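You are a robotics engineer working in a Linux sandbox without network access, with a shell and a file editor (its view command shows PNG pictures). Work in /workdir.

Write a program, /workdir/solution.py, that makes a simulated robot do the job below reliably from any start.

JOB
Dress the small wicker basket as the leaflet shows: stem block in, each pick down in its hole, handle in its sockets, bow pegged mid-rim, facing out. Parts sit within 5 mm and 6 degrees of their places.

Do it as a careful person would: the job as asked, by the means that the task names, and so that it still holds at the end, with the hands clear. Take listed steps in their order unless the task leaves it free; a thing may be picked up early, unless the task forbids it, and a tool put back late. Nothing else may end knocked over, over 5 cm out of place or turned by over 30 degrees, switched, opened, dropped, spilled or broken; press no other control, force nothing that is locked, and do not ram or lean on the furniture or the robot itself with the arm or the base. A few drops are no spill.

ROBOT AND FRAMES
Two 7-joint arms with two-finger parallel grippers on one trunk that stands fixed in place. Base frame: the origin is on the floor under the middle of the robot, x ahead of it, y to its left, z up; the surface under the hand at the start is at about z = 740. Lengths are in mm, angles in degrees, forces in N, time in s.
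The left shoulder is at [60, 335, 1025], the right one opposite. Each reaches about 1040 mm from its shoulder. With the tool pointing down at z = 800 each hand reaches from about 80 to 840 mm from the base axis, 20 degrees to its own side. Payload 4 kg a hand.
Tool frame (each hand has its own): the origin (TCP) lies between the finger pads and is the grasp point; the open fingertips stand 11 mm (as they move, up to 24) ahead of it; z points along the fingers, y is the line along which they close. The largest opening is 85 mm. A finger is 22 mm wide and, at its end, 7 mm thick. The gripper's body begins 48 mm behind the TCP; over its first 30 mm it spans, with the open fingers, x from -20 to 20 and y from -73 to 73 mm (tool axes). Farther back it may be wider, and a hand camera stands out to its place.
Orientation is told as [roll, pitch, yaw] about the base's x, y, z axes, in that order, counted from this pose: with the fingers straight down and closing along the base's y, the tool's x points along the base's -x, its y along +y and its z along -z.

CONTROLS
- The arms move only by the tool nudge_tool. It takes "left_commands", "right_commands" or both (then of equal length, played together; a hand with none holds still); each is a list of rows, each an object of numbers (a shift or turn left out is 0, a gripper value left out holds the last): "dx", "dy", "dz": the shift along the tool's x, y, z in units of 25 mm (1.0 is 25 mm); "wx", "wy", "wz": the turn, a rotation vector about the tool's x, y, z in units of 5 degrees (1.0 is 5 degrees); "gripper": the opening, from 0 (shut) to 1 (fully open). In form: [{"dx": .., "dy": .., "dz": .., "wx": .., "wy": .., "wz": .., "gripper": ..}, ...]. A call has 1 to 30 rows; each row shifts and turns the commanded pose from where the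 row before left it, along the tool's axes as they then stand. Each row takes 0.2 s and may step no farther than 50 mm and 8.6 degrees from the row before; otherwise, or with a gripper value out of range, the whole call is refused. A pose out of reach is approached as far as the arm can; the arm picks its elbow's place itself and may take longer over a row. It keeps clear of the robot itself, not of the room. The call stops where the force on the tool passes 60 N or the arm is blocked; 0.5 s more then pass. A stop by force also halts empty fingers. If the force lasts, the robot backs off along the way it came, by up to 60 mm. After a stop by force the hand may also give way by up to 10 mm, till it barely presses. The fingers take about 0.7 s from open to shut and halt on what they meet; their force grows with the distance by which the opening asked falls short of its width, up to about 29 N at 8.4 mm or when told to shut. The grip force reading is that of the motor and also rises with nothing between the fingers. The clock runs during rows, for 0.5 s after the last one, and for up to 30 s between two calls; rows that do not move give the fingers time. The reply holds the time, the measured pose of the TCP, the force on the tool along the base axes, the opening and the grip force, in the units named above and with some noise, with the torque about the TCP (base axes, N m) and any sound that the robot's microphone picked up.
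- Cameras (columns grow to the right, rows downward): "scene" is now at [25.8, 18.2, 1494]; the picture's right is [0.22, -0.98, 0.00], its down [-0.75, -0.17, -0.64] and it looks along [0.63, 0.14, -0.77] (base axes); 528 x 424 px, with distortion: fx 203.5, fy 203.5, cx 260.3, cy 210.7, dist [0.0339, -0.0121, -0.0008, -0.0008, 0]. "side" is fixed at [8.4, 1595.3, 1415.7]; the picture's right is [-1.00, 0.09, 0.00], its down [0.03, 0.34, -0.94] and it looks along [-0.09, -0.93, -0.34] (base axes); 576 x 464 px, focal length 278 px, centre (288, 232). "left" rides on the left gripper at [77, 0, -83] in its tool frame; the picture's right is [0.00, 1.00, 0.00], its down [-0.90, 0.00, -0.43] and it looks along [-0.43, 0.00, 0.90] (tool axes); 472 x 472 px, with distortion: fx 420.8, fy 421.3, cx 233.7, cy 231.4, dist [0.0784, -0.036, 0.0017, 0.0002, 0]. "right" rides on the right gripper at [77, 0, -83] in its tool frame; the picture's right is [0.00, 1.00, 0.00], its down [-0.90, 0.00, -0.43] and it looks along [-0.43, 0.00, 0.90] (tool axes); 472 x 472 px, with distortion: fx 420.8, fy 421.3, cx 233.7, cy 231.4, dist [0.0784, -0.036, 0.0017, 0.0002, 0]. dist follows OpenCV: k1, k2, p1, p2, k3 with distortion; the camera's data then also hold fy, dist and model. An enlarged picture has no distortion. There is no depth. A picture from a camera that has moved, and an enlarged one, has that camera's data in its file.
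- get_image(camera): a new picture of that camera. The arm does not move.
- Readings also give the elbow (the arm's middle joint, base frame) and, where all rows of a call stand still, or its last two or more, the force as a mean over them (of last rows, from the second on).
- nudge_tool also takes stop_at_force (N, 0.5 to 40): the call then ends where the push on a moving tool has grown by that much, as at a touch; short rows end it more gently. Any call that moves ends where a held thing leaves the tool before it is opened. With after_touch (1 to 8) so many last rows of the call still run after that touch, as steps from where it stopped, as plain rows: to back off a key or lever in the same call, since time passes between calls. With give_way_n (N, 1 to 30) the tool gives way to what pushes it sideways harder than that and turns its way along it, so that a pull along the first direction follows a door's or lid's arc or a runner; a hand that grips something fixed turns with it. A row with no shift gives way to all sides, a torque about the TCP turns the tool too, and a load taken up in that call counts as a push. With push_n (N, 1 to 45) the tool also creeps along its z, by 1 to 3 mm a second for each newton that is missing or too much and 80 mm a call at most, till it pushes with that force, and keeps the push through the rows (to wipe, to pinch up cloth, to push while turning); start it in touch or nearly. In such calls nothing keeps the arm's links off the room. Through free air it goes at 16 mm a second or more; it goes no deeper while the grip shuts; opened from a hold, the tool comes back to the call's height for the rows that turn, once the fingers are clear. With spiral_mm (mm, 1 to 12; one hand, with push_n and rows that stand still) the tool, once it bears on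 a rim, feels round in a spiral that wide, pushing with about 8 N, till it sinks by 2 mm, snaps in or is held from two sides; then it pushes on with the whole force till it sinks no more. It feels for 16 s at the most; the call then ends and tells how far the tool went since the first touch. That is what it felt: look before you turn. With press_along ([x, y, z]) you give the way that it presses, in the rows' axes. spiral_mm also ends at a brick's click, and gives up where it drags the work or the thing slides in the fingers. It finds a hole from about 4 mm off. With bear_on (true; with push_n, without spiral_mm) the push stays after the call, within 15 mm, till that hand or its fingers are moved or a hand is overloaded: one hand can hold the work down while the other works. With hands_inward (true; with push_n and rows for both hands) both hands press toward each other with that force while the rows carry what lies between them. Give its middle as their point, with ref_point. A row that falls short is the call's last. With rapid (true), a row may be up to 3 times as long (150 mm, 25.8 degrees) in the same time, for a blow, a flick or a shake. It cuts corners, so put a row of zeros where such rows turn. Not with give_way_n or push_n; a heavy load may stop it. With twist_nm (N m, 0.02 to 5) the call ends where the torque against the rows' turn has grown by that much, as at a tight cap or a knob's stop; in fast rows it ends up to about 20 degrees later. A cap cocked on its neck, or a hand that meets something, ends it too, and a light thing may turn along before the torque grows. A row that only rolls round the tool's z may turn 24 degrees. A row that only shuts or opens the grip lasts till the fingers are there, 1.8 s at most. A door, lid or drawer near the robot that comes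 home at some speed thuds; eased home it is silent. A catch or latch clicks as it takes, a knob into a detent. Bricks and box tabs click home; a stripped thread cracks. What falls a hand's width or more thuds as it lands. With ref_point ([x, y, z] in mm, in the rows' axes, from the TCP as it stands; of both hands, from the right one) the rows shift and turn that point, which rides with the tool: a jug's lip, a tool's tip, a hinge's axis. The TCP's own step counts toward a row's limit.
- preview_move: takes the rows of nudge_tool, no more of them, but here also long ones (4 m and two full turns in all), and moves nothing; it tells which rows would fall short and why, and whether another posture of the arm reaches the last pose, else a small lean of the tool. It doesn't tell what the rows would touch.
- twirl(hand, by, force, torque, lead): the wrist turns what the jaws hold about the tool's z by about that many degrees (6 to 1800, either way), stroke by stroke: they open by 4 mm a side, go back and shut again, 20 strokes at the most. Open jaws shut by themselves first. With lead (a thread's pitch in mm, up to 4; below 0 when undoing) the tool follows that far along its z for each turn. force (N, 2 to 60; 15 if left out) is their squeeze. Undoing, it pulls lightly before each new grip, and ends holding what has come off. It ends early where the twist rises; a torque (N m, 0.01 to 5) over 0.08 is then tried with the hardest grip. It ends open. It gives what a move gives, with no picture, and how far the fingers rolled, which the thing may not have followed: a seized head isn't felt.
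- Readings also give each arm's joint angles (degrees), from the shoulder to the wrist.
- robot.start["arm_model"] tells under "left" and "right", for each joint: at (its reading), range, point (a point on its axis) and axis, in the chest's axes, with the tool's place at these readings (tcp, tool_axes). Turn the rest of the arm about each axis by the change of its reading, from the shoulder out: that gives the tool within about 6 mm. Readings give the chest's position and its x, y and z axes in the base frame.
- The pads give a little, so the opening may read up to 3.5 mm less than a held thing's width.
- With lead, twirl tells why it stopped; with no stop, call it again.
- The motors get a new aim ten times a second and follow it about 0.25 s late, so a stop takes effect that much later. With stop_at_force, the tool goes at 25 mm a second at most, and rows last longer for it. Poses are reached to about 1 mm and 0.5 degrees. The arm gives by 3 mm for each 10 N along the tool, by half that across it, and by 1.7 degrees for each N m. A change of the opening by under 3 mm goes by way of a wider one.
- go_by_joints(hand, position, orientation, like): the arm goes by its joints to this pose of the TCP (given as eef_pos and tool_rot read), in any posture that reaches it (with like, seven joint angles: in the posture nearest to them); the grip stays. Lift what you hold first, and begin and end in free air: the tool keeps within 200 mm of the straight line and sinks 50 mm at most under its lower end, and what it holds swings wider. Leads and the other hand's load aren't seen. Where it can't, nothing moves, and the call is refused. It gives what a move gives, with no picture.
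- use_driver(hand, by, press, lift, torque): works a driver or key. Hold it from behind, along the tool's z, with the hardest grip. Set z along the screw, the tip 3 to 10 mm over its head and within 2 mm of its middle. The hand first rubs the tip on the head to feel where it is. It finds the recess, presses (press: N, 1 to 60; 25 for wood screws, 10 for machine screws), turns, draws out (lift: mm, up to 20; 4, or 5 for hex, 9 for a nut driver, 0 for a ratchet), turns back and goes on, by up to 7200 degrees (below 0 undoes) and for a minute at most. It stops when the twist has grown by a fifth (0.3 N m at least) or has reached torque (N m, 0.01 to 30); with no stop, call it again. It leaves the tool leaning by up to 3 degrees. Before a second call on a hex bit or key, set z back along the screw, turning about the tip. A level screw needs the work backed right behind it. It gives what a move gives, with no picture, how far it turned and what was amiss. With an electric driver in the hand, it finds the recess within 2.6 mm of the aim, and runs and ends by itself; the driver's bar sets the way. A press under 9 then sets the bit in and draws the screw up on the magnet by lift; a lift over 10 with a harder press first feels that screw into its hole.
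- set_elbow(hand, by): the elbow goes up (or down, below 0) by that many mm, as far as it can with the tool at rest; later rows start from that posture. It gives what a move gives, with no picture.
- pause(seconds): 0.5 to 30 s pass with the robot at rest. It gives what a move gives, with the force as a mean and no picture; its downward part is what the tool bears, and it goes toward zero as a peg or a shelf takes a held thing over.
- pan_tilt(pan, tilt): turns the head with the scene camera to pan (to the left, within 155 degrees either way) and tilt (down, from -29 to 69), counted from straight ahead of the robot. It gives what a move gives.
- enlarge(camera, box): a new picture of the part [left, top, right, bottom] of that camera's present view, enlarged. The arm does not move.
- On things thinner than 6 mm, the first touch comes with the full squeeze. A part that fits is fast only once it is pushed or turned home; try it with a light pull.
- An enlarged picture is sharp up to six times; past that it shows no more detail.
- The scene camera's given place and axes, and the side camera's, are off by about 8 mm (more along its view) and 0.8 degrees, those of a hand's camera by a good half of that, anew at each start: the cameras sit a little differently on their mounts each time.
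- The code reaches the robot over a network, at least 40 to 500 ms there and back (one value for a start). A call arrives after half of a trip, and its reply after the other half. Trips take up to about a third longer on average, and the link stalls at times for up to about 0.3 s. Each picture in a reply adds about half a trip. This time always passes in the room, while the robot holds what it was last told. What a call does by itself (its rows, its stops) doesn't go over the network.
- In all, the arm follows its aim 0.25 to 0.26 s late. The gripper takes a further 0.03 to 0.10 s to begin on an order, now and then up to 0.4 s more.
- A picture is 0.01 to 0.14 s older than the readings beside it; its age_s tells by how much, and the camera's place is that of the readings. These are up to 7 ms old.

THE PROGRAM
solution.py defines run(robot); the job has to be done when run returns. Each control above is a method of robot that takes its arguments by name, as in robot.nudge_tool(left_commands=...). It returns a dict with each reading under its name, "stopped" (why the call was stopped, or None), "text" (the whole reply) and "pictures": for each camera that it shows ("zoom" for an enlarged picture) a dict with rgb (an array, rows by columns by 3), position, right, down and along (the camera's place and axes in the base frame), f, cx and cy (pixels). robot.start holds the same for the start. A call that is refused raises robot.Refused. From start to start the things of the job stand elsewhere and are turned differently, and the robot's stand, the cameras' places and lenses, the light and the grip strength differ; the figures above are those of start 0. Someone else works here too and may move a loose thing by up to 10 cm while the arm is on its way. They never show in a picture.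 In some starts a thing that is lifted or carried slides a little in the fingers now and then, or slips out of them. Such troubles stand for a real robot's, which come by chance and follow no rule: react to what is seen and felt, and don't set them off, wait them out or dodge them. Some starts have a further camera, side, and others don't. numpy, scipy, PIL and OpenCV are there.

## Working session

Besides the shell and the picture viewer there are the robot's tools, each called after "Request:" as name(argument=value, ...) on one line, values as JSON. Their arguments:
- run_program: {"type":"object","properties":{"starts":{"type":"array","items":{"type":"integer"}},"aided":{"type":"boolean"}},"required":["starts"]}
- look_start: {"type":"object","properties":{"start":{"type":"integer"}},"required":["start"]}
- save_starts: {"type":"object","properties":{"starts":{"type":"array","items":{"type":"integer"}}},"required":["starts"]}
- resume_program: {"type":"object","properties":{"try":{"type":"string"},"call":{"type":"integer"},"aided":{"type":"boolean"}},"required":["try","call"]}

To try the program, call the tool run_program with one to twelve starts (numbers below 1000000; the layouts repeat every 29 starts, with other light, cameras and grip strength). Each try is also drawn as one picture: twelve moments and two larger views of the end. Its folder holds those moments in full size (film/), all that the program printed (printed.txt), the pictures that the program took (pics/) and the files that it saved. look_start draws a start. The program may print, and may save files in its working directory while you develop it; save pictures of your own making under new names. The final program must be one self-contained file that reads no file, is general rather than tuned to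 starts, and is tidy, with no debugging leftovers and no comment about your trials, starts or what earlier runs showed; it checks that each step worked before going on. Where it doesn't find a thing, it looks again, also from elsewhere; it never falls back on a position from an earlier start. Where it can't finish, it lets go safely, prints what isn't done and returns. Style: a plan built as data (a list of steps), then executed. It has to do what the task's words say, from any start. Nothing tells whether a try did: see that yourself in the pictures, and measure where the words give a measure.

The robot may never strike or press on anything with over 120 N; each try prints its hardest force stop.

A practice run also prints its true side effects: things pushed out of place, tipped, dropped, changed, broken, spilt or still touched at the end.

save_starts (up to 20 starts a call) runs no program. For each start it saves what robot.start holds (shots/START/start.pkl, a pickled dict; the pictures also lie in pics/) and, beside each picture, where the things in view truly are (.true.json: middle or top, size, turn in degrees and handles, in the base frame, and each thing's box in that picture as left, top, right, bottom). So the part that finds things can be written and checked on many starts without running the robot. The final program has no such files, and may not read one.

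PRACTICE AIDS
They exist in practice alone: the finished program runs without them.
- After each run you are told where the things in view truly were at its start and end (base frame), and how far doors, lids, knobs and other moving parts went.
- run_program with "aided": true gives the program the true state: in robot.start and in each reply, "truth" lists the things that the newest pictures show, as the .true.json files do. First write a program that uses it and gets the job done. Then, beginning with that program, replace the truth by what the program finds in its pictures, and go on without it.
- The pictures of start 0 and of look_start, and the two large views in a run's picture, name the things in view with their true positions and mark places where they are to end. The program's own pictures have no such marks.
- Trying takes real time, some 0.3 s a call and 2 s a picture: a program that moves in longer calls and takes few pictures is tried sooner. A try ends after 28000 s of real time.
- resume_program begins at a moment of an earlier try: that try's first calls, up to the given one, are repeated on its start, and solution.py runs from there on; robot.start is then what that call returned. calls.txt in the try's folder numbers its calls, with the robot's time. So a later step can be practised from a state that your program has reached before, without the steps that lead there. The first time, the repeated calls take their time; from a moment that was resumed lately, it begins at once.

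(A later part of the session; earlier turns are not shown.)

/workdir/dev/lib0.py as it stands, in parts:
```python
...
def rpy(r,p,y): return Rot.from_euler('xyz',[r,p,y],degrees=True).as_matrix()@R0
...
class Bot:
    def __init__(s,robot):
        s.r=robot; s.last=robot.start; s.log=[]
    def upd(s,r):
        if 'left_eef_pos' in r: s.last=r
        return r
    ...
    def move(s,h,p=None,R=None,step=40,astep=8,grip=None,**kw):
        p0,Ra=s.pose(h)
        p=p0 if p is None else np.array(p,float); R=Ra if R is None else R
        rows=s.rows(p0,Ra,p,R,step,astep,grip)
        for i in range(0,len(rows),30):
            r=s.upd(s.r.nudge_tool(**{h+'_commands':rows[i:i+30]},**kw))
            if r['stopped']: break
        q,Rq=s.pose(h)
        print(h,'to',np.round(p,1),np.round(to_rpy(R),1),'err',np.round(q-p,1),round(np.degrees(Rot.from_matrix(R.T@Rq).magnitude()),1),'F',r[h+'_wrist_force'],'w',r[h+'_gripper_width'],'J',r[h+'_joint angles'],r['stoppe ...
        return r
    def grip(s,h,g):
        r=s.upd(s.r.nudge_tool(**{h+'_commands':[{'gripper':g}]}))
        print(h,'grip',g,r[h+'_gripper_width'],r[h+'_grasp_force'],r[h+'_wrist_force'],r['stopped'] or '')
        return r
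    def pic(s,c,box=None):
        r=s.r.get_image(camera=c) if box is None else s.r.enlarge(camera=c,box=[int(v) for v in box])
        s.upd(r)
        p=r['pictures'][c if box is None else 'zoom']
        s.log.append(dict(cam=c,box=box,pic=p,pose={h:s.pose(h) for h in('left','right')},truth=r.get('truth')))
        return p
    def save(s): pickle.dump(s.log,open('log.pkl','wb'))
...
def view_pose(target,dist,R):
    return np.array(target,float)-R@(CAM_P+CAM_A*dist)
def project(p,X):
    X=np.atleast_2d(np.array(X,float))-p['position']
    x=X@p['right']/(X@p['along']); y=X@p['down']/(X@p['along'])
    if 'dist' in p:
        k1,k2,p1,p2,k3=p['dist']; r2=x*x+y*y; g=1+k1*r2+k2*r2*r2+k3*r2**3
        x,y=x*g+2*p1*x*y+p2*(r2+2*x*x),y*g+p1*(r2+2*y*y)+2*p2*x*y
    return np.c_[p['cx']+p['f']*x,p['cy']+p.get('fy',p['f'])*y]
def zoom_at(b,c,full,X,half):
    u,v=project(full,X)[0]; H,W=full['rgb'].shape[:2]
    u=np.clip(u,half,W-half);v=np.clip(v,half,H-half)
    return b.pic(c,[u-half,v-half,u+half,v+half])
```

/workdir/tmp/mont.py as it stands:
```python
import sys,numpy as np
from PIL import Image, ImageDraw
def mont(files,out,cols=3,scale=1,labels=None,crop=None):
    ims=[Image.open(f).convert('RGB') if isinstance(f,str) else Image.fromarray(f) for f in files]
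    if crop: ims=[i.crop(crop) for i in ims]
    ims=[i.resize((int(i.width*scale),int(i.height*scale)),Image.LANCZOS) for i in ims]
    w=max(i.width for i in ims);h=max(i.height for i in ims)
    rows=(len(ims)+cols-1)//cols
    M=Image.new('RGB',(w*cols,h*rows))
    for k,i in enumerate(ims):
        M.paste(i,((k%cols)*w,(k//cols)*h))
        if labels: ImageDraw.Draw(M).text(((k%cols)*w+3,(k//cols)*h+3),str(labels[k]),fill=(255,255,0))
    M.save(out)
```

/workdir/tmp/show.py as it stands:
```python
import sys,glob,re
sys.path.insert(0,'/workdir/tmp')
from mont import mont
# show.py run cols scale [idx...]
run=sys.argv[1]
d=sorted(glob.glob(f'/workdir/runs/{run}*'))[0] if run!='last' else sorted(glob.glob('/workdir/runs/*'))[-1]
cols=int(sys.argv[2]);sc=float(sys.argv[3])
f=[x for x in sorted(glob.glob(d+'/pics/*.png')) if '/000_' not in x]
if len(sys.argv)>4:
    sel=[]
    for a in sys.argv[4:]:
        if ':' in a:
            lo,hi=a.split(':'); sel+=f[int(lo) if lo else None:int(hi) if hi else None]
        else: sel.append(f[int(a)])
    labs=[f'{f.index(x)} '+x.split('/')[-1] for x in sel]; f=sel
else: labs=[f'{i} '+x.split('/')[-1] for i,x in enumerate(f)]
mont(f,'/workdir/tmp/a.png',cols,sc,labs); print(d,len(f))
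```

Request:
run_program(starts=[0])

```text
start 0: the program ran to its end; ended at 24 s after 23 calls; force stops 0; side effects: none; picture: runs/005_start0/film.png
truly, at the start (base frame, mm): small wicker basket middle [623.0, 144.0, 795.0], turned -87.0 degrees; drilled stem block middle [488.0, 193.0, 762.0], turned -90.0 degrees; red berry pick middle [495.0, -141.0, 827.0], turned -90.0 degrees; cotton boll pick middle [420.0, 383.0, 825.0], turned -90.0 degrees; yellow star pick middle [421.0, -64.0, 833.0], turned -90.0 degrees; yellow star pick middle [496.0, 460.0, 833.0], turned -90.0 degrees; cotton boll pick middle [420.0, -141.0, 825.0], turned -90.0 degrees; red berry pick middle [421.0, 459.0, 827.0], turned -90.0 degrees; eucalyptus pick middle [494.0, 383.0, 835.0], turned -90.0 degrees; willow leaf pick middle [569.0, -64.0, 853.0], turned -90.0 degrees; willow leaf pick middle [569.0, 460.0, 853.0], turned -90.0 degrees; willow leaf pick middle [569.0, -140.0, 853.0], turned -90.0 degrees; willow leaf pick middle [569.0, 385.0, 853.0], turned -90.0 degrees; eucalyptus pick middle [494.0, -65.0, 835.0], turned -90.0 degrees; twisted basket handle middle [555.0, 558.0, 849.0], turned 0.0 degrees; pegged gingham bow middle [539.0, -238.0, 826.0], turned -90.0 degrees
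truly, at the end (base frame, mm): small wicker basket middle [623.0, 144.0, 795.0], turned -87.0 degrees; drilled stem block middle [488.0, 193.0, 762.0], turned -90.0 degrees; red berry pick middle [495.0, -141.0, 827.0], turned -90.0 degrees; cotton boll pick middle [420.0, 383.0, 825.0], turned -90.0 degrees; yellow star pick middle [421.0, -64.0, 833.0], turned -90.0 degrees; yellow star pick middle [496.0, 460.0, 833.0], turned -90.0 degrees; cotton boll pick middle [420.0, -141.0, 825.0], turned -90.0 degrees; red berry pick middle [421.0, 459.0, 827.0], turned -90.0 degrees; eucalyptus pick middle [494.0, 383.0, 835.0], turned -90.0 degrees; willow leaf pick middle [569.0, -64.0, 853.0], turned -90.0 degrees; willow leaf pick middle [569.0, 460.0, 853.0], turned -90.0 degrees; willow leaf pick middle [569.0, -140.0, 853.0], turned -90.0 degrees; willow leaf pick middle [569.0, 385.0, 853.0], turned -90.0 degrees; eucalyptus pick middle [494.0, -65.0, 835.0], turned -90.0 degrees; twisted basket handle middle [555.0, 558.0, 849.0], turned 0.0 degrees; pegged gingham bow middle [539.0, -238.0, 826.0], turned -90.0 degrees
right to [ 400. -330. 1150.] [0. 0. 0.] err [ 0.3 -1.1 -0.1] 0.1 F [-0.8, 0.8, 0.0] w 85.4 J [-40.8, 6.5, -45.8, 82.7, 4.6, 92.7, 175.3] 
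left to [ 608.9   60.  1023.7] [  0. -30.   0.] err [-0.8 -0.2  0.8] 0.4 F [0.8, 0.6, -0.3] w 85.1 J [24.3, 27.0, -15.3, 84.0, 32.2, 49.4, 126.8] 
left to [486.7 193.  980. ] [ 0. 15.  0.] err [ 0.8 -0.5 -2.2] 0.7 F [0.4, 0.2, -0.1] w 85.1 J [2.2, 34.4, -22.5, 76.1, 7.0, 84.9, 156.0] 
left to [ 400.  400. 1150.] [0. 0. 0.] err [-0.9  1.7  2. ] 0.4 F [-0.6, -0.6, 0.6] w 85.1 J [-68.7, 15.5, -75.4, 80.7, 15.2, 95.4, 175.2] 
right to [ 450. -330. 1100.] [ 0.  0. 90.] err [-19.6   1.4  18.9] 34.9 F [-0.3, 0.4, -0.1] w 85.4 J [-43.1, 53.7, -119.7, 83.5, 52.3, 117.5, 175.1] 
right to [ 495.  -328.7 1013.2] [ -0. -40.  90.] err [-60.4   0.6  95.8] 47.9 F [-0.1, 0.4, 0.1] w 85.4 J [-43.3, 58.2, -124.2, 85.5, 54.5, 117.5, 175.5] 
right to [ 450. -330. 1100.] [0. 0. 0.] err [ 0.4  0.2 -0.3] 0.5 F [-0.4, -1.0, 0.4] w 85.4 J [-48.6, 43.1, -101.7, 83.6, 43.7, 102.4, 134.2] 
left to [ 450.  200. 1100.] [  0.   0. -90.] err [-13.5  52.5  15.1] 24.4 F [-0.7, 0.3, 0.4] w 85.1 J [-30.4, 54.6, -118.8, 82.2, 54.3, 117.5, 175.4] 
left to [ 495.   123.7 1003.2] [  0. -40. -90.] err [-20.9  42.1  34.8] 15.8 F [-0.3, -0.1, -0.3] w 85.1 J [-19.2, 86.3, -145.4, 95.7, 76.0, 117.3, 175.3]
```

```bash
cd /workdir; python3 tmp/show.py last 4 1
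```

```text
/workdir/runs/005_start0 14
```

View /workdir/tmp/a.png

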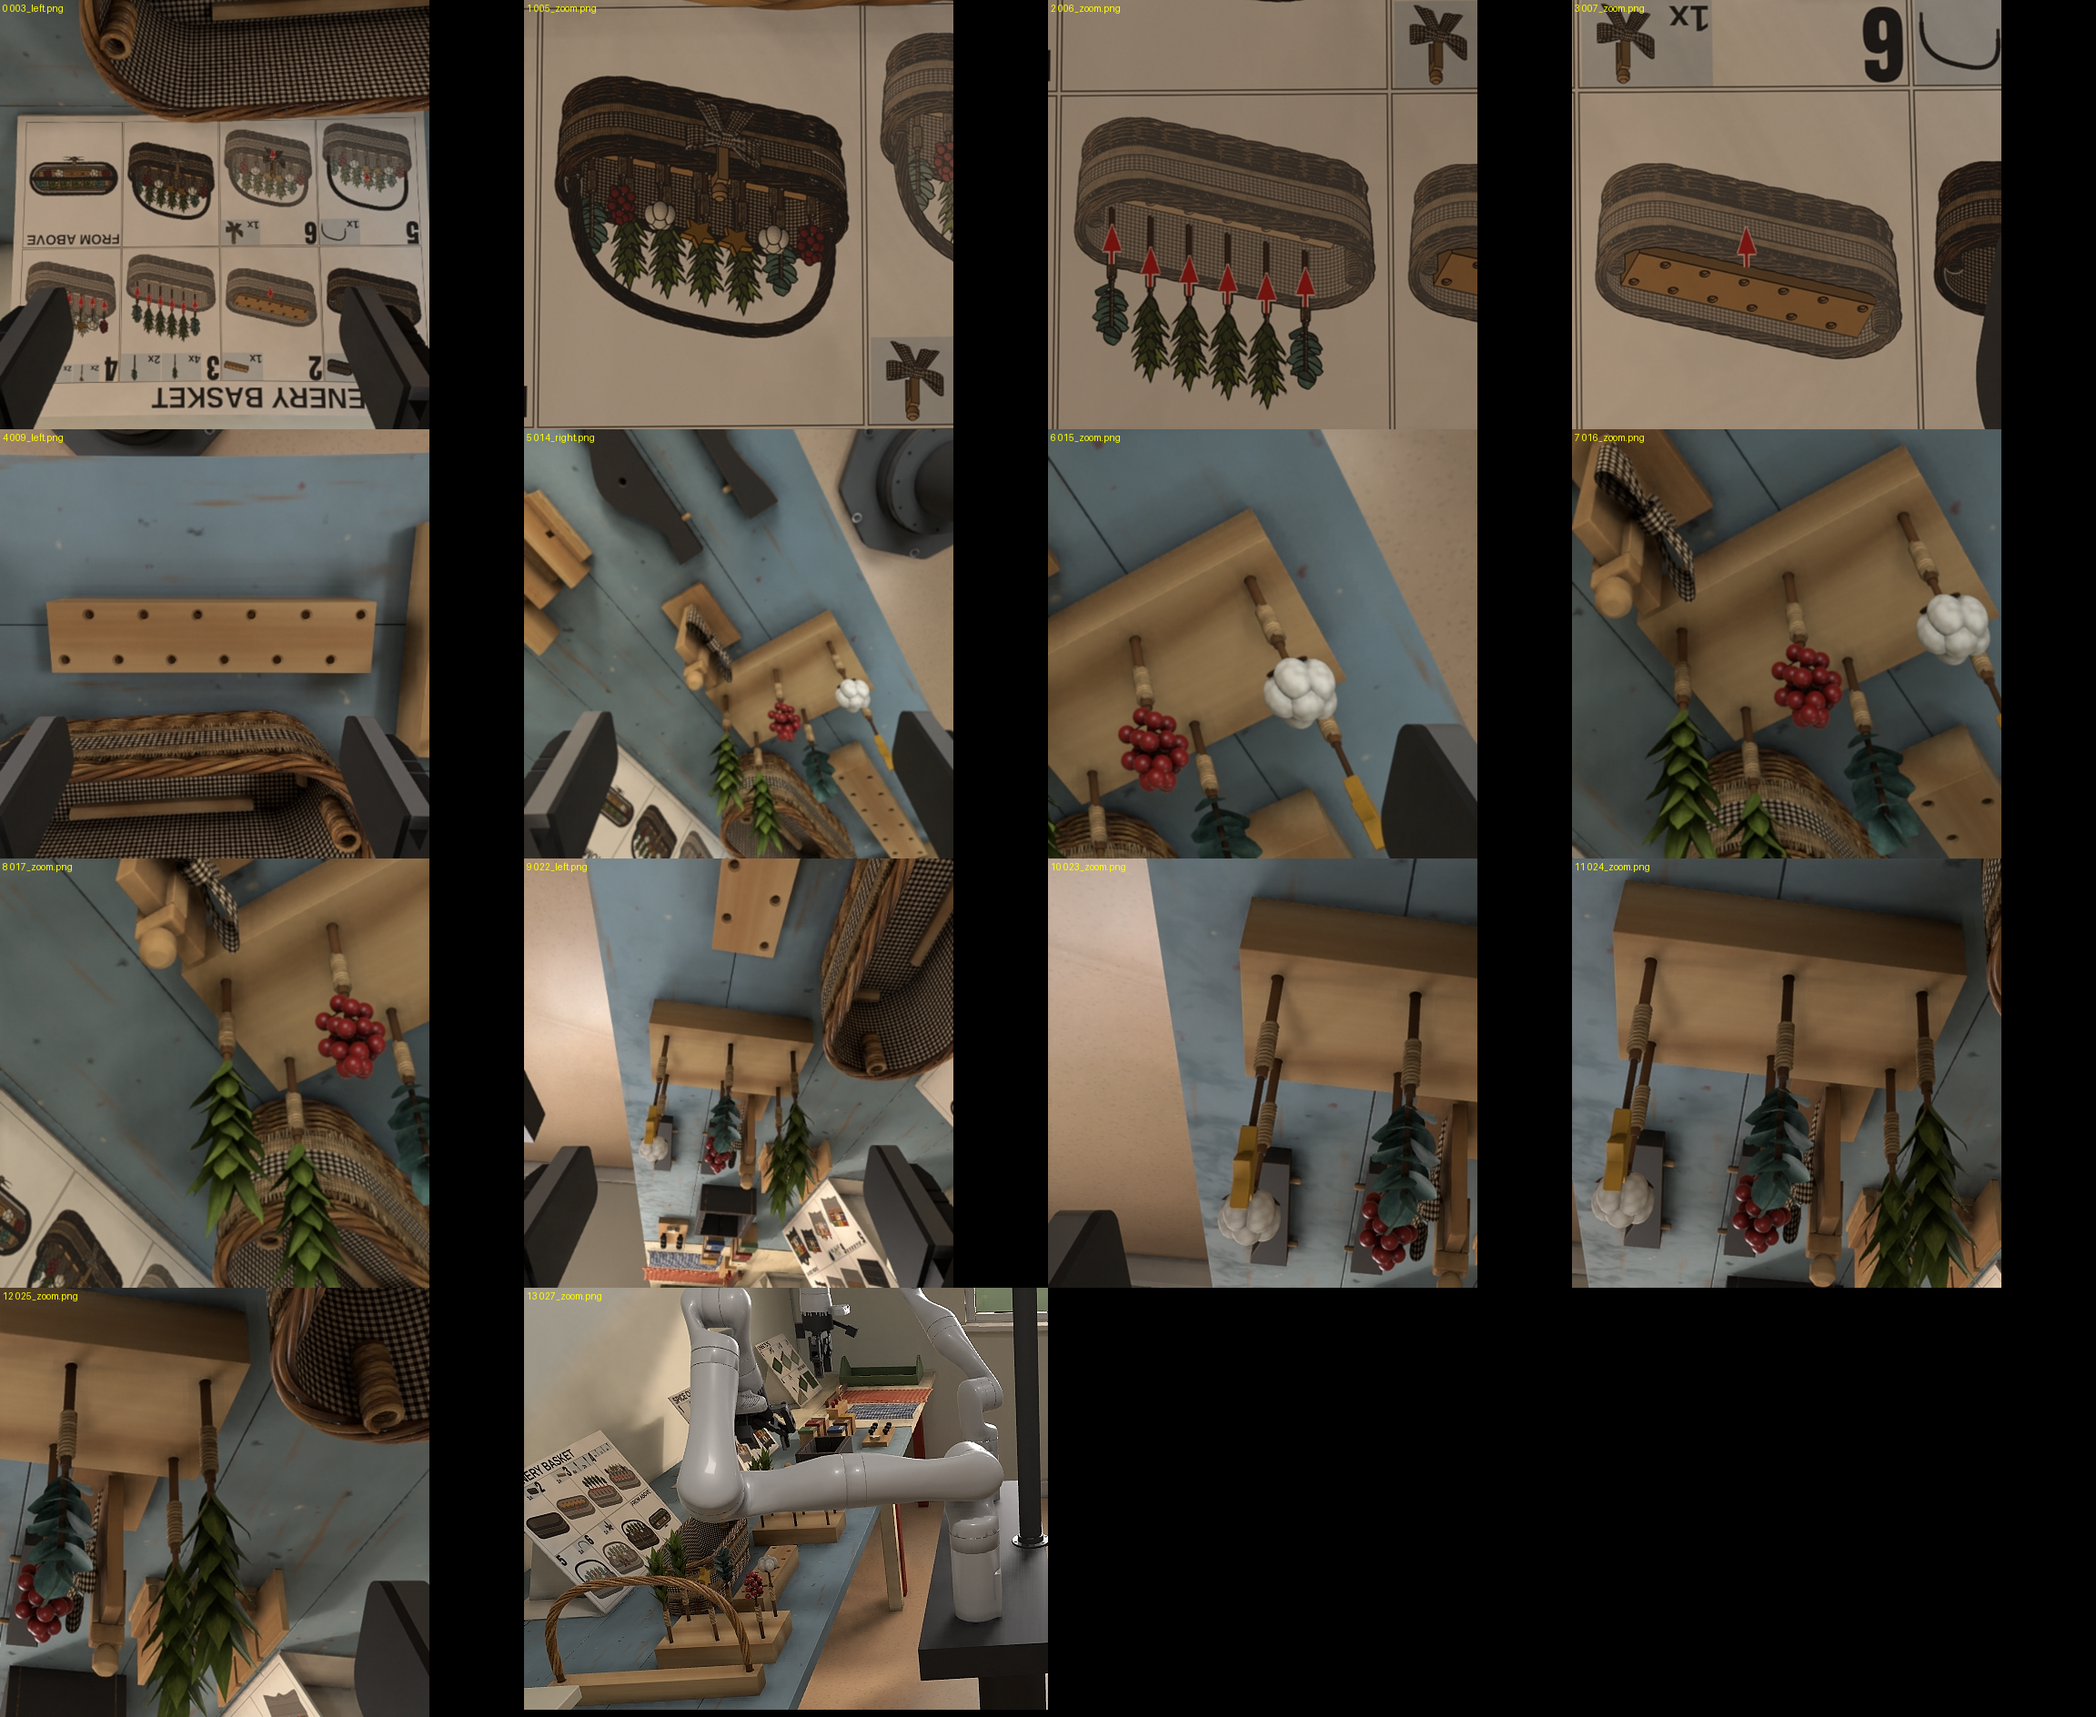

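```bash
cd /workdir; sed -i "s/^        print(h,'to'/        if s.verbose: print(h,'to'/; s/s.r=robot; s.last=robot.start; s.log=\[\]/s.r=robot; s.last=robot.start; s.log=[]; s.verbose=True/" dev/lib0.py; cat > dev/e3.py <<'E'
def run(robot):
    b=Bot(robot); b.verbose=False
    h='right'
    for name,(x,y,top),yaw,depths in (('cotton',(420,-141,899),0,(3,8,16,30,55)),('star',(421,-64,916),0,(3,10,18,30,55)),('starx',(421,-64,916),-90,(3,10,25)),('berry',(495,-141,905),0,(3,8,16,30,55)),('euc',(494,-65,921),0,(3,10,20,30,45,65)),('willow',(569,-140,956),0,(3,10,20,30,45,65))):
        R=rpy(0,0,yaw)
        b.move(h,[x,y,1020],R,grip=0.0)
        b.move(h,[x,y,top+24+10],R)
        r=b.move(h,[x,y,top+24-25],R,step=2,stop_at_force=2)
        print(name,'top touch tip z',round(r[h+'_eef_pos'][2]-24,1),'vis top',top,r['stopped'],r[h+'_wrist_force'])
        b.move(h,[x,y,top+24+10],R)
        out=[]
        for d in depths:
            b.upd(robot.nudge_tool(right_commands=[{'gripper':0.62}]))
            r=b.move(h,[x,y,top+24-d],R,step=5,stop_at_force=4)
            if r['stopped']: out.append(('blocked',d,r[h+'_eef_pos'])); break
            r=b.upd(robot.nudge_tool(right_commands=[{'gripper':0.0}]))
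            out.append((d,r[h+'_gripper_width'],r[h+'_grasp_force'],r[h+'_wrist_force']))
        print(name,out)
        b.pic(h)
        b.upd(robot.nudge_tool(right_commands=[{'gripper':0.62}]))
        b.move(h,[x,y,1020],R)
    b.save()
E
cat dev/lib0.py dev/e3.py > solution.py
```

```text
(no output)
```

Request:
run_program(starts=[0], aided=true)

```text
start 0: the program ran to its end; ended at 180 s after 132 calls; force stops 0; side effects: none; picture: runs/006_start0/film.png
truly, at the start (base frame, mm): small wicker basket middle [623.0, 144.0, 795.0], turned -87.0 degrees; drilled stem block middle [488.0, 193.0, 762.0], turned -90.0 degrees; red berry pick middle [495.0, -141.0, 827.0], turned -90.0 degrees; cotton boll pick middle [420.0, 383.0, 825.0], turned -90.0 degrees; yellow star pick middle [421.0, -64.0, 833.0], turned -90.0 degrees; yellow star pick middle [496.0, 460.0, 833.0], turned -90.0 degrees; cotton boll pick middle [420.0, -141.0, 825.0], turned -90.0 degrees; red berry pick middle [421.0, 459.0, 827.0], turned -90.0 degrees; eucalyptus pick middle [494.0, 383.0, 835.0], turned -90.0 degrees; willow leaf pick middle [569.0, -64.0, 853.0], turned -90.0 degrees; willow leaf pick middle [569.0, 460.0, 853.0], turned -90.0 degrees; willow leaf pick middle [569.0, -140.0, 853.0], turned -90.0 degrees; willow leaf pick middle [569.0, 385.0, 853.0], turned -90.0 degrees; eucalyptus pick middle [494.0, -65.0, 835.0], turned -90.0 degrees; twisted basket handle middle [555.0, 558.0, 849.0], turned 0.0 degrees; pegged gingham bow middle [539.0, -238.0, 826.0], turned -90.0 degrees
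truly, at the end (base frame, mm): small wicker basket middle [623.0, 144.0, 795.0], turned -87.0 degrees; drilled stem block middle [488.0, 193.0, 762.0], turned -90.0 degrees; red berry pick middle [497.0, -141.0, 827.0], turned -89.0 degrees; cotton boll pick middle [420.0, 383.0, 825.0], turned -90.0 degrees; yellow star pick middle [421.0, -66.0, 833.0], turned -90.0 degrees; yellow star pick middle [496.0, 460.0, 833.0], turned -90.0 degrees; cotton boll pick middle [420.0, -140.0, 825.0], turned -95.0 degrees; red berry pick middle [421.0, 459.0, 827.0], turned -90.0 degrees; eucalyptus pick middle [494.0, 383.0, 835.0], turned -90.0 degrees; willow leaf pick middle [569.0, -63.0, 853.0], turned -90.0 degrees; willow leaf pick middle [569.0, 460.0, 853.0], turned -90.0 degrees; willow leaf pick middle [571.0, -141.0, 853.0], turned -86.0 degrees; willow leaf pick middle [569.0, 385.0, 853.0], turned -90.0 degrees; eucalyptus pick middle [494.0, -65.0, 835.0], turned -97.0 degrees; twisted basket handle middle [555.0, 558.0, 849.0], turned 0.0 degrees; pegged gingham bow middle [539.0, -238.0, 826.0], turned -90.0 degrees
cotton top touch tip z 898.4 vis top 899 stopped in row 7 (right hand): the force on the tool changed by as much as was asked; the commanded pose now lies on the row's line, as far along as the tool got [-0.3, 0.2, -0.1]
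cotton [(3, 0.0, 22.2, [0.4, 0.3, 0.5]), (8, 0.0, 18.1, [-0.1, -0.3, 1.0]), (16, 14.8, 28.7, [0.3, -1.6, 2.2]), (30, 15.3, 28.8, [-0.8, -0.7, 2.6]), (55, 18.3, 22.0, [-0.4, 1.0, 3.6])]
star top touch tip z 913.9 vis top 916 stopped in row 8 (right hand): the force on the tool changed by as much as was asked; the commanded pose now lies on the row's line, as far along as the tool got [-0.3, -0.7, -0.3]
star [(3, 0.0, 19.3, [0.0, -0.3, 4.7]), (10, 4.3, 25.7, [-1.2, -0.1, 9.2]), (18, 37.6, 28.5, [-0.1, 0.1, 0.3]), (30, 37.6, 29.2, [-0.1, 0.1, 0.6]), (55, 37.1, 20.3, [0.3, 0.2, 0.0])]
starx top touch tip z 915.7 vis top 916 stopped in row 8 (right hand): the force on the tool changed by as much as was asked; the commanded pose now lies on the row's line, as far along as the tool got [0.5, -0.1, 0.9]
starx [(3, 8.1, 29.1, [0.4, -0.2, -0.5]), (10, 8.1, 28.7, [0.4, 1.3, 0.1]), (25, 7.9, 28.8, [0.6, 0.2, -0.1])]
berry top touch tip z 904.3 vis top 905 stopped in row 7 (right hand): the force on the tool changed by as much as was asked; the commanded pose now lies on the row's line, as far along as the tool got [0.0, 0.4, 0.4]
berry [(3, 0.0, 18.8, [-0.4, -0.7, 2.7]), (8, 14.1, 28.4, [-0.2, 0.0, 3.0]), (16, 22.7, 28.4, [1.0, -0.6, 2.2]), (30, 33.1, 28.6, [0.0, -0.2, 0.3]), (55, 33.0, 28.2, [0.9, 2.0, -0.3])]
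euc top touch tip z 920.3 vis top 921 stopped in row 8 (right hand): the force on the tool changed by as much as was asked; the commanded pose now lies on the row's line, as far along as the tool got [0.7, 0.2, 1.2]
euc [(3, 0.0, 18.8, [-0.1, 0.4, 2.2]), (10, 17.0, 29.2, [1.5, 2.0, 1.5]), (20, 33.2, 29.0, [0.5, -0.1, -0.3]), (30, 33.0, 28.3, [1.1, 1.1, 1.8]), (45, 36.6, 28.7, [0.0, 0.1, 0.2]), (65, 36.0, 29.1, [0.1, -0.4, -0.3])]
willow top touch tip z 949.2 vis top 956 stopped in row 10 (right hand): the force on the tool changed by as much as was asked; the commanded pose now lies on the row's line, as far along as the tool got [-0.1, -0.1, 0.6]
willow [(3, 1.3, 21.8, [0.3, -0.6, -0.5]), (10, 3.6, 24.3, [-0.4, 0.3, 0.6]), (20, 38.0, 29.0, [0.0, 0.3, -0.1]), (30, 36.2, 28.7, [0.5, 0.2, -0.6]), (45, 39.0, 28.4, [-0.7, 2.1, 2.5]), (65, 39.3, 29.1, [0.2, 0.0, 0.0])]
```

```bash
cd /workdir; python3 tmp/show.py last 3 0.8
```

```text
/workdir/runs/006_start0 6
```

View /workdir/tmp/a.png

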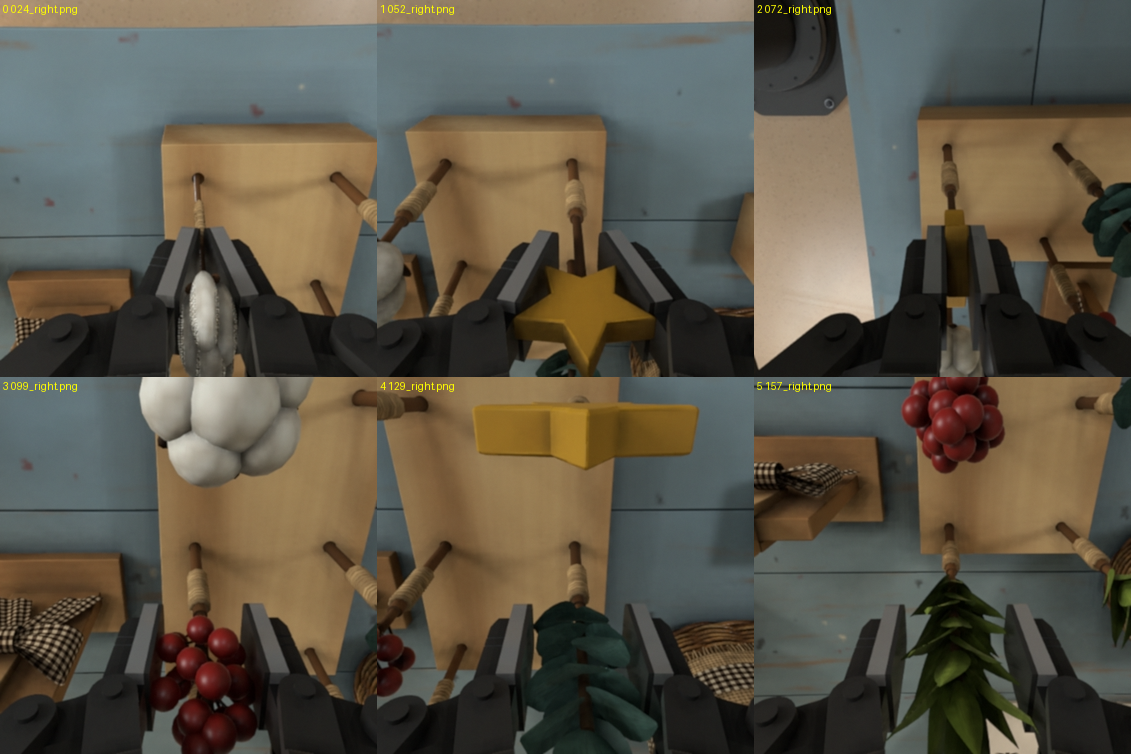

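```bash
cd /workdir; cat >> dev/lib0.py <<'E'
def lean(az,th,roll=0):
    return Rot.from_euler('ZYZ',[az,-th,roll],degrees=True).as_matrix()@np.diag([1.,-1.,-1.])
def turn_in(b):
    b.upd(b.r.nudge_tool(left_commands=[{'wz':-4.5}]*8,right_commands=[{'wz':4.5}]*8))
    print('turned',b.last['left_joint angles'],b.last['right_joint angles'])
def truth(r,name):
    return [t for t in r.get('truth',[]) if name in t['name']]
E
cat > dev/e4.py <<'E'
def run(robot):
    b=Bot(robot)
    turn_in(b)
    # right hand shows its gripper to the left camera
    b.move('right',[480,-80,1000],lean(0,0))
    R=lean(-90,95)
    b.move('left',[450,330,1100],lean(-70,60))
    b.move('left',view_pose([480,-80,1060],400,R),R)
    b.pic('left')
    b.move('right',[480,-80,1000],lean(90,0))
    b.grip('right',56/85); b.pic('left')
    b.pic('left',[116,116,356,356])
    b.grip('right',10/85); b.pic('left',[116,116,356,356])
    b.move('right',[480,-80,1000],lean(0,0)); b.pic('left',[116,116,356,356])
    # willow: grasp and lift
    b.grip('right',0.65)
    R=lean(45,30)
    g=np.array([569,-140,956-25.])
    b.move('right',g-R[:,2]*90,R)
    b.move('right',g-R[:,2]*12,R,step=15)
    b.grip('right',0.0)
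    b.move('right',g-R[:,2]*12+[0,0,45],R,step=10)
    print(truth(b.r.get_image(camera='scene'),'willow'))
    b.move('right',g-R[:,2]*12+[0,0,215],R)
    b.move('right',[480,-80,1190],R)
    f=b.pic('left'); print(truth(b.last,'willow'))
    zoom_at(b,'left',f,[486,-74,1030],60)
    b.pic('right')
    f=b.pic('scene')
    zoom_at(b,'scene',f,[486,-74,1050],44)
    b.save()
E
cat dev/lib0.py dev/e4.py > solution.py
```

```text
(no output)
```

Request:
run_program(starts=[0], aided=true)

```text
start 0: the program ran to its end; ended at 34 s after 26 calls; force stops 0; side effects: sprig pick is still touched; picture: runs/007_start0/film.png
truly, at the start (base frame, mm): small wicker basket middle [623.0, 144.0, 795.0], turned -87.0 degrees; drilled stem block middle [488.0, 193.0, 762.0], turned -90.0 degrees; red berry pick middle [495.0, -141.0, 827.0], turned -90.0 degrees; cotton boll pick middle [420.0, 383.0, 825.0], turned -90.0 degrees; yellow star pick middle [421.0, -64.0, 833.0], turned -90.0 degrees; yellow star pick middle [496.0, 460.0, 833.0], turned -90.0 degrees; cotton boll pick middle [420.0, -141.0, 825.0], turned -90.0 degrees; red berry pick middle [421.0, 459.0, 827.0], turned -90.0 degrees; eucalyptus pick middle [494.0, 383.0, 835.0], turned -90.0 degrees; willow leaf pick middle [569.0, -64.0, 853.0], turned -90.0 degrees; willow leaf pick middle [569.0, 460.0, 853.0], turned -90.0 degrees; willow leaf pick middle [569.0, -140.0, 853.0], turned -90.0 degrees; willow leaf pick middle [569.0, 385.0, 853.0], turned -90.0 degrees; eucalyptus pick middle [494.0, -65.0, 835.0], turned -90.0 degrees; twisted basket handle middle [555.0, 558.0, 849.0], turned 0.0 degrees; pegged gingham bow middle [539.0, -238.0, 826.0], turned -90.0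 degrees
truly, at the end (base frame, mm): small wicker basket middle [623.0, 144.0, 795.0], turned -87.0 degrees; drilled stem block middle [488.0, 193.0, 762.0], turned -90.0 degrees; red berry pick middle [495.0, -141.0, 827.0], turned -90.0 degrees; cotton boll pick middle [420.0, 383.0, 825.0], turned -90.0 degrees; yellow star pick middle [421.0, -64.0, 833.0], turned -90.0 degrees; yellow star pick middle [496.0, 460.0, 833.0], turned -90.0 degrees; cotton boll pick middle [420.0, -141.0, 825.0], turned -90.0 degrees; red berry pick middle [421.0, 459.0, 827.0], turned -90.0 degrees; eucalyptus pick middle [494.0, 383.0, 835.0], turned -90.0 degrees; willow leaf pick middle [569.0, -64.0, 853.0], turned -90.0 degrees; willow leaf pick middle [569.0, 460.0, 853.0], turned -90.0 degrees; willow leaf pick middle [484.0, -75.0, 1102.0], turned -89.0 degrees; willow leaf pick middle [569.0, 385.0, 853.0], turned -90.0 degrees; eucalyptus pick middle [494.0, -65.0, 835.0], turned -90.0 degrees; twisted basket handle middle [555.0, 558.0, 849.0], turned 0.0 degrees; pegged gingham bow middle [539.0, -238.0, 826.0], turned -90.0 degrees
-0.5, -0.4, 0.4] w 85.1 J [126.5, -46.7, 137.4, 104.6, -58.5, 85.3, 134.4] 
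right to [ 480.  -80. 1000.] [  0.   0. -90.] err [-0.1 -0.3 -0.2] 0.4 F [0.0, -0.4, 0.1] w 85.4 J [49.7, 28.0, 30.6, 81.4, -14.4, 74.5, 72.2] 
right grip 0.6588235294117647 56.4 0.1 [-0.9, -0.3, -0.6] 
right grip 0.11764705882352941 10.2 0.1 [-0.8, 0.3, -0.7] 
right to [ 480.  -80. 1000.] [  0.   0. 180.] err [-0.8  0.  -0.8] 0.3 F [-0.7, -0.3, 0.4] w 10.2 J [61.8, 32.5, 52.7, 82.2, -26.2, 77.8, -8.2] 
right grip 0.65 55.2 0.1 [-0.7, -0.5, -0.2] 
right to [ 537.2 -171.8 1008.9] [   0.   30. -135.] err [ 0.4 -0.6  1.3] 0.1 F [-0.2, -0.5, 0.6] w 55.2 J [28.4, 14.0, 26.2, 106.7, -38.3, 43.5, 65.3] 
right to [ 564.8 -144.2  941.4] [   0.   30. -135.] err [ 0.6 -0.5 -2. ] 0.1 F [0.6, -0.2, 0.0] w 55.2 J [25.3, 23.4, 19.8, 108.3, -49.2, 33.9, 74.4] 
right grip 0.0 40.1 29.4 [0.3, -1.0, 0.2] 
right to [ 564.8 -144.2  986.4] [   0.   30. -135.] err [-0.9  0.  -0.9] 0.1 F [0.2, -0.1, 0.1] w 40.1 J [28.3, 19.4, 23.3, 104.4, -41.5, 39.9, 65.5] 
[{'name': 'willow leaf pick', 'centre': [569.0, -64.0, 853.0], 'size': [40.0, 41.0, 205.0], 'yaw': -90.0, 'tilt': 1, 'foot_top_z': [750.0, 956.0]}, {'name': 'willow leaf pick', 'centre': [569.0, 460.0, 853.0], 'size': [40.0, 41.0, 205.0], 'yaw': -90.0, 'tilt': 1, 'foot_top_z': [750.0, 956.0]}, {'name': 'willow leaf pick', 'centre': [568.0, -139.0, 899.0], 'size': [40.0, 41.0, 205.0], 'yaw': -90.0, 'tilt': 1, 'foot_top_z': [796.0, 1002.0]}, {'name': 'willow leaf pick', 'centre': [569.0, 385.0, 853.0], 'size': [40.0, 41.0, 205.0], 'yaw': -90.0, 'tilt': 1, 'foot_top_z': [750.0, 956.0]}]
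right to [ 564.8 -144.2 1156.4] [   0.   30. -135.] err [0.6 2.1 1.6] 0.2 F [0.2, 0.7, -0.6] w 40.1 J [33.2, 12.8, 29.4, 80.2, -27.1, 66.6, 45.2] 
right to [ 480.  -80. 1190.] [   0.   30. -135.] err [-0.2 -1.1 -1.5] 0.2 F [0.5, 0.6, -0.1] w 39.7 J [46.0, 3.1, 23.7, 85.0, -13.5, 64.6, 25.1] 
[{'name': 'willow leaf pick', 'centre': [569.0, -64.0, 853.0], 'size': [40.0, 41.0, 205.0], 'yaw': -90.0, 'tilt': 1, 'foot_top_z': [750.0, 956.0]}, {'name': 'willow leaf pick', 'centre': [569.0, 460.0, 853.0], 'size': [40.0, 41.0, 205.0], 'yaw': -90.0, 'tilt': 1, 'foot_top_z': [750.0, 956.0]}, {'name': 'willow leaf pick', 'centre': [484.0, -75.0, 1101.0], 'size': [40.0, 41.0, 205.0], 'yaw': -89.0, 'tilt': 2, 'foot_top_z': [998.0, 1205.0]}, {'name': 'willow leaf pick', 'centre': [569.0, 385.0, 853.0], 'size': [40.0, 41.0, 205.0], 'yaw': -90.0, 'tilt': 1, 'foot_top_z': [750.0, 956.0]}]
```

```bash
cd /workdir; python3 tmp/show.py last 4 0.9
```

```text
/workdir/runs/007_start0 11
```

View /workdir/tmp/a.png

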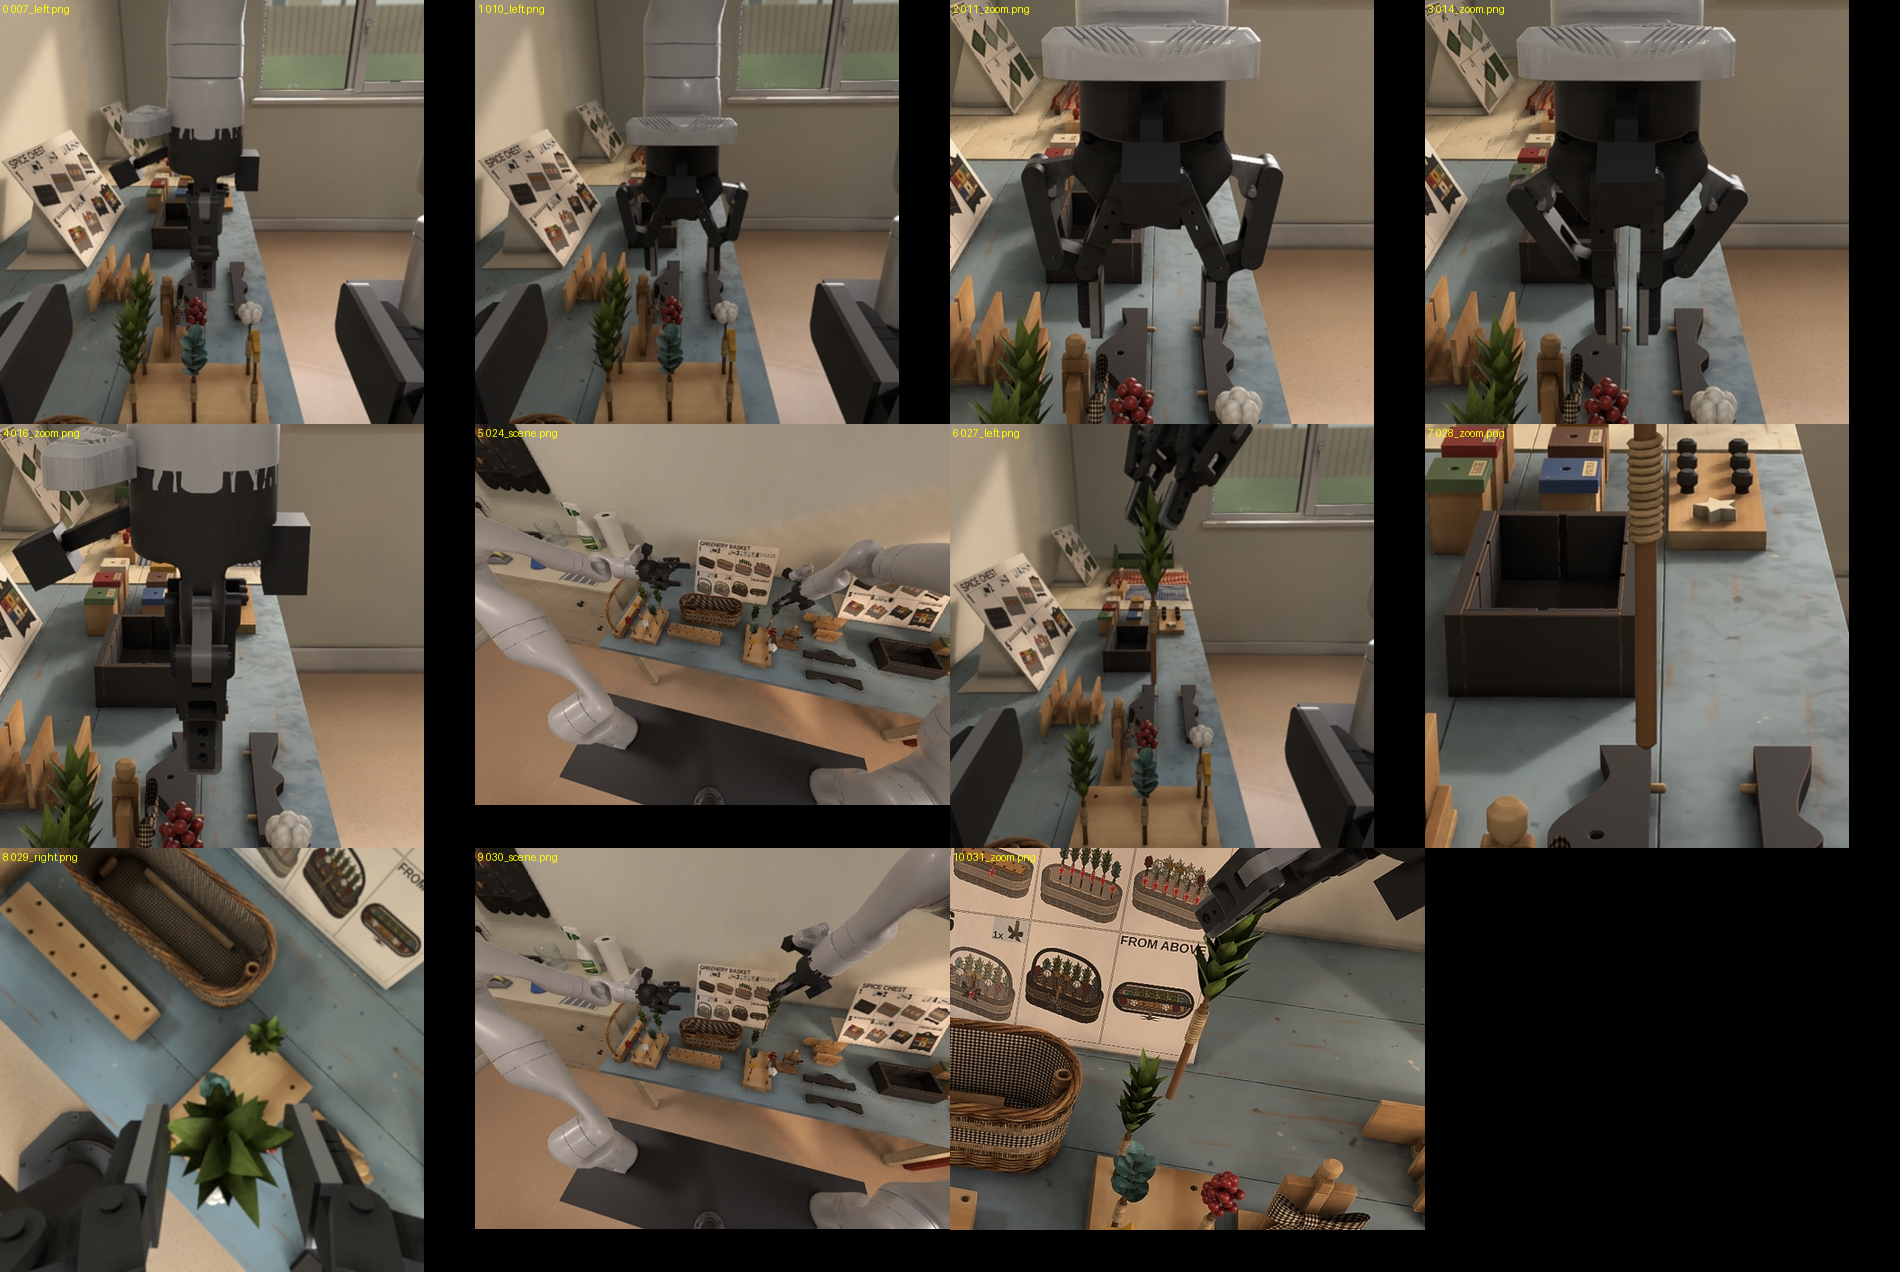

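```bash
cd /workdir; cat > tmp/rect.py <<'E'
import sys,pickle,numpy as np,cv2
sys.path.insert(0,'/workdir/dev')
from lib0 import *
def rect(p,O,U,V,ur,vr,s=4,grid=10,gamma=1.0):
    us=np.arange(ur[0],ur[1],1/s); vs=np.arange(vr[0],vr[1],1/s)
    uu,vv=np.meshgrid(us,vs)
    X=np.array(O,float)+uu[...,None]*np.array(U)+vv[...,None]*np.array(V)
    uv=project(p,X.reshape(-1,3)).reshape(*uu.shape,2).astype(np.float32)
    im=cv2.remap(p['rgb'],uv[...,0],uv[...,1],cv2.INTER_CUBIC)
    im=(255*(im/255.)**gamma).astype(np.uint8)
    if grid:
        ov=im.copy()
        for u in range(int(np.ceil(ur[0]/grid))*grid,int(ur[1]),grid):
            cv2.line(ov,(int((u-ur[0])*s),0),(int((u-ur[0])*s),im.shape[0]),(0,255,255) if u else (255,0,0),1)
        for v in range(int(np.ceil(vr[0]/grid))*grid,int(vr[1]),grid):
            cv2.line(ov,(0,int((v-vr[0])*s)),(im.shape[1],int((v-vr[0])*s)),(0,255,255) if v else (255,0,0),1)
        im=cv2.addWeighted(im,.75,ov,.25,0)
        for u in range(int(np.ceil(ur[0]/grid/2))*grid*2,int(ur[1]),grid*2): cv2.putText(im,str(u),(int((u-ur[0])*s)-8,12),0,.4,(255,255,0),1)
        for v in range(int(np.ceil(vr[0]/grid/2))*grid*2,int(vr[1]),grid*2): cv2.putText(im,str(v),(0,int((v-vr[0])*s)+4),0,.4,(255,255,0),1)
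    return im
E
python3 -c "
import sys;sys.path.insert(0,'tmp')
from rect import *; from mont import mont
L=pickle.load(open('runs/007_start0/log.pkl','rb'))
ims=[]
for i,ax in ((2,1),(3,1),(4,0)):
    p,R=L[i]['pose']['right']
    ims.append(rect(L[i]['pic'],p,R[:,ax],R[:,2],(-100,110) if ax==0 else (-85,85),(-180,40),3.2,gamma=0.55))
mont(ims,'tmp/a.png',3)
"
```

```text
(no output)
```

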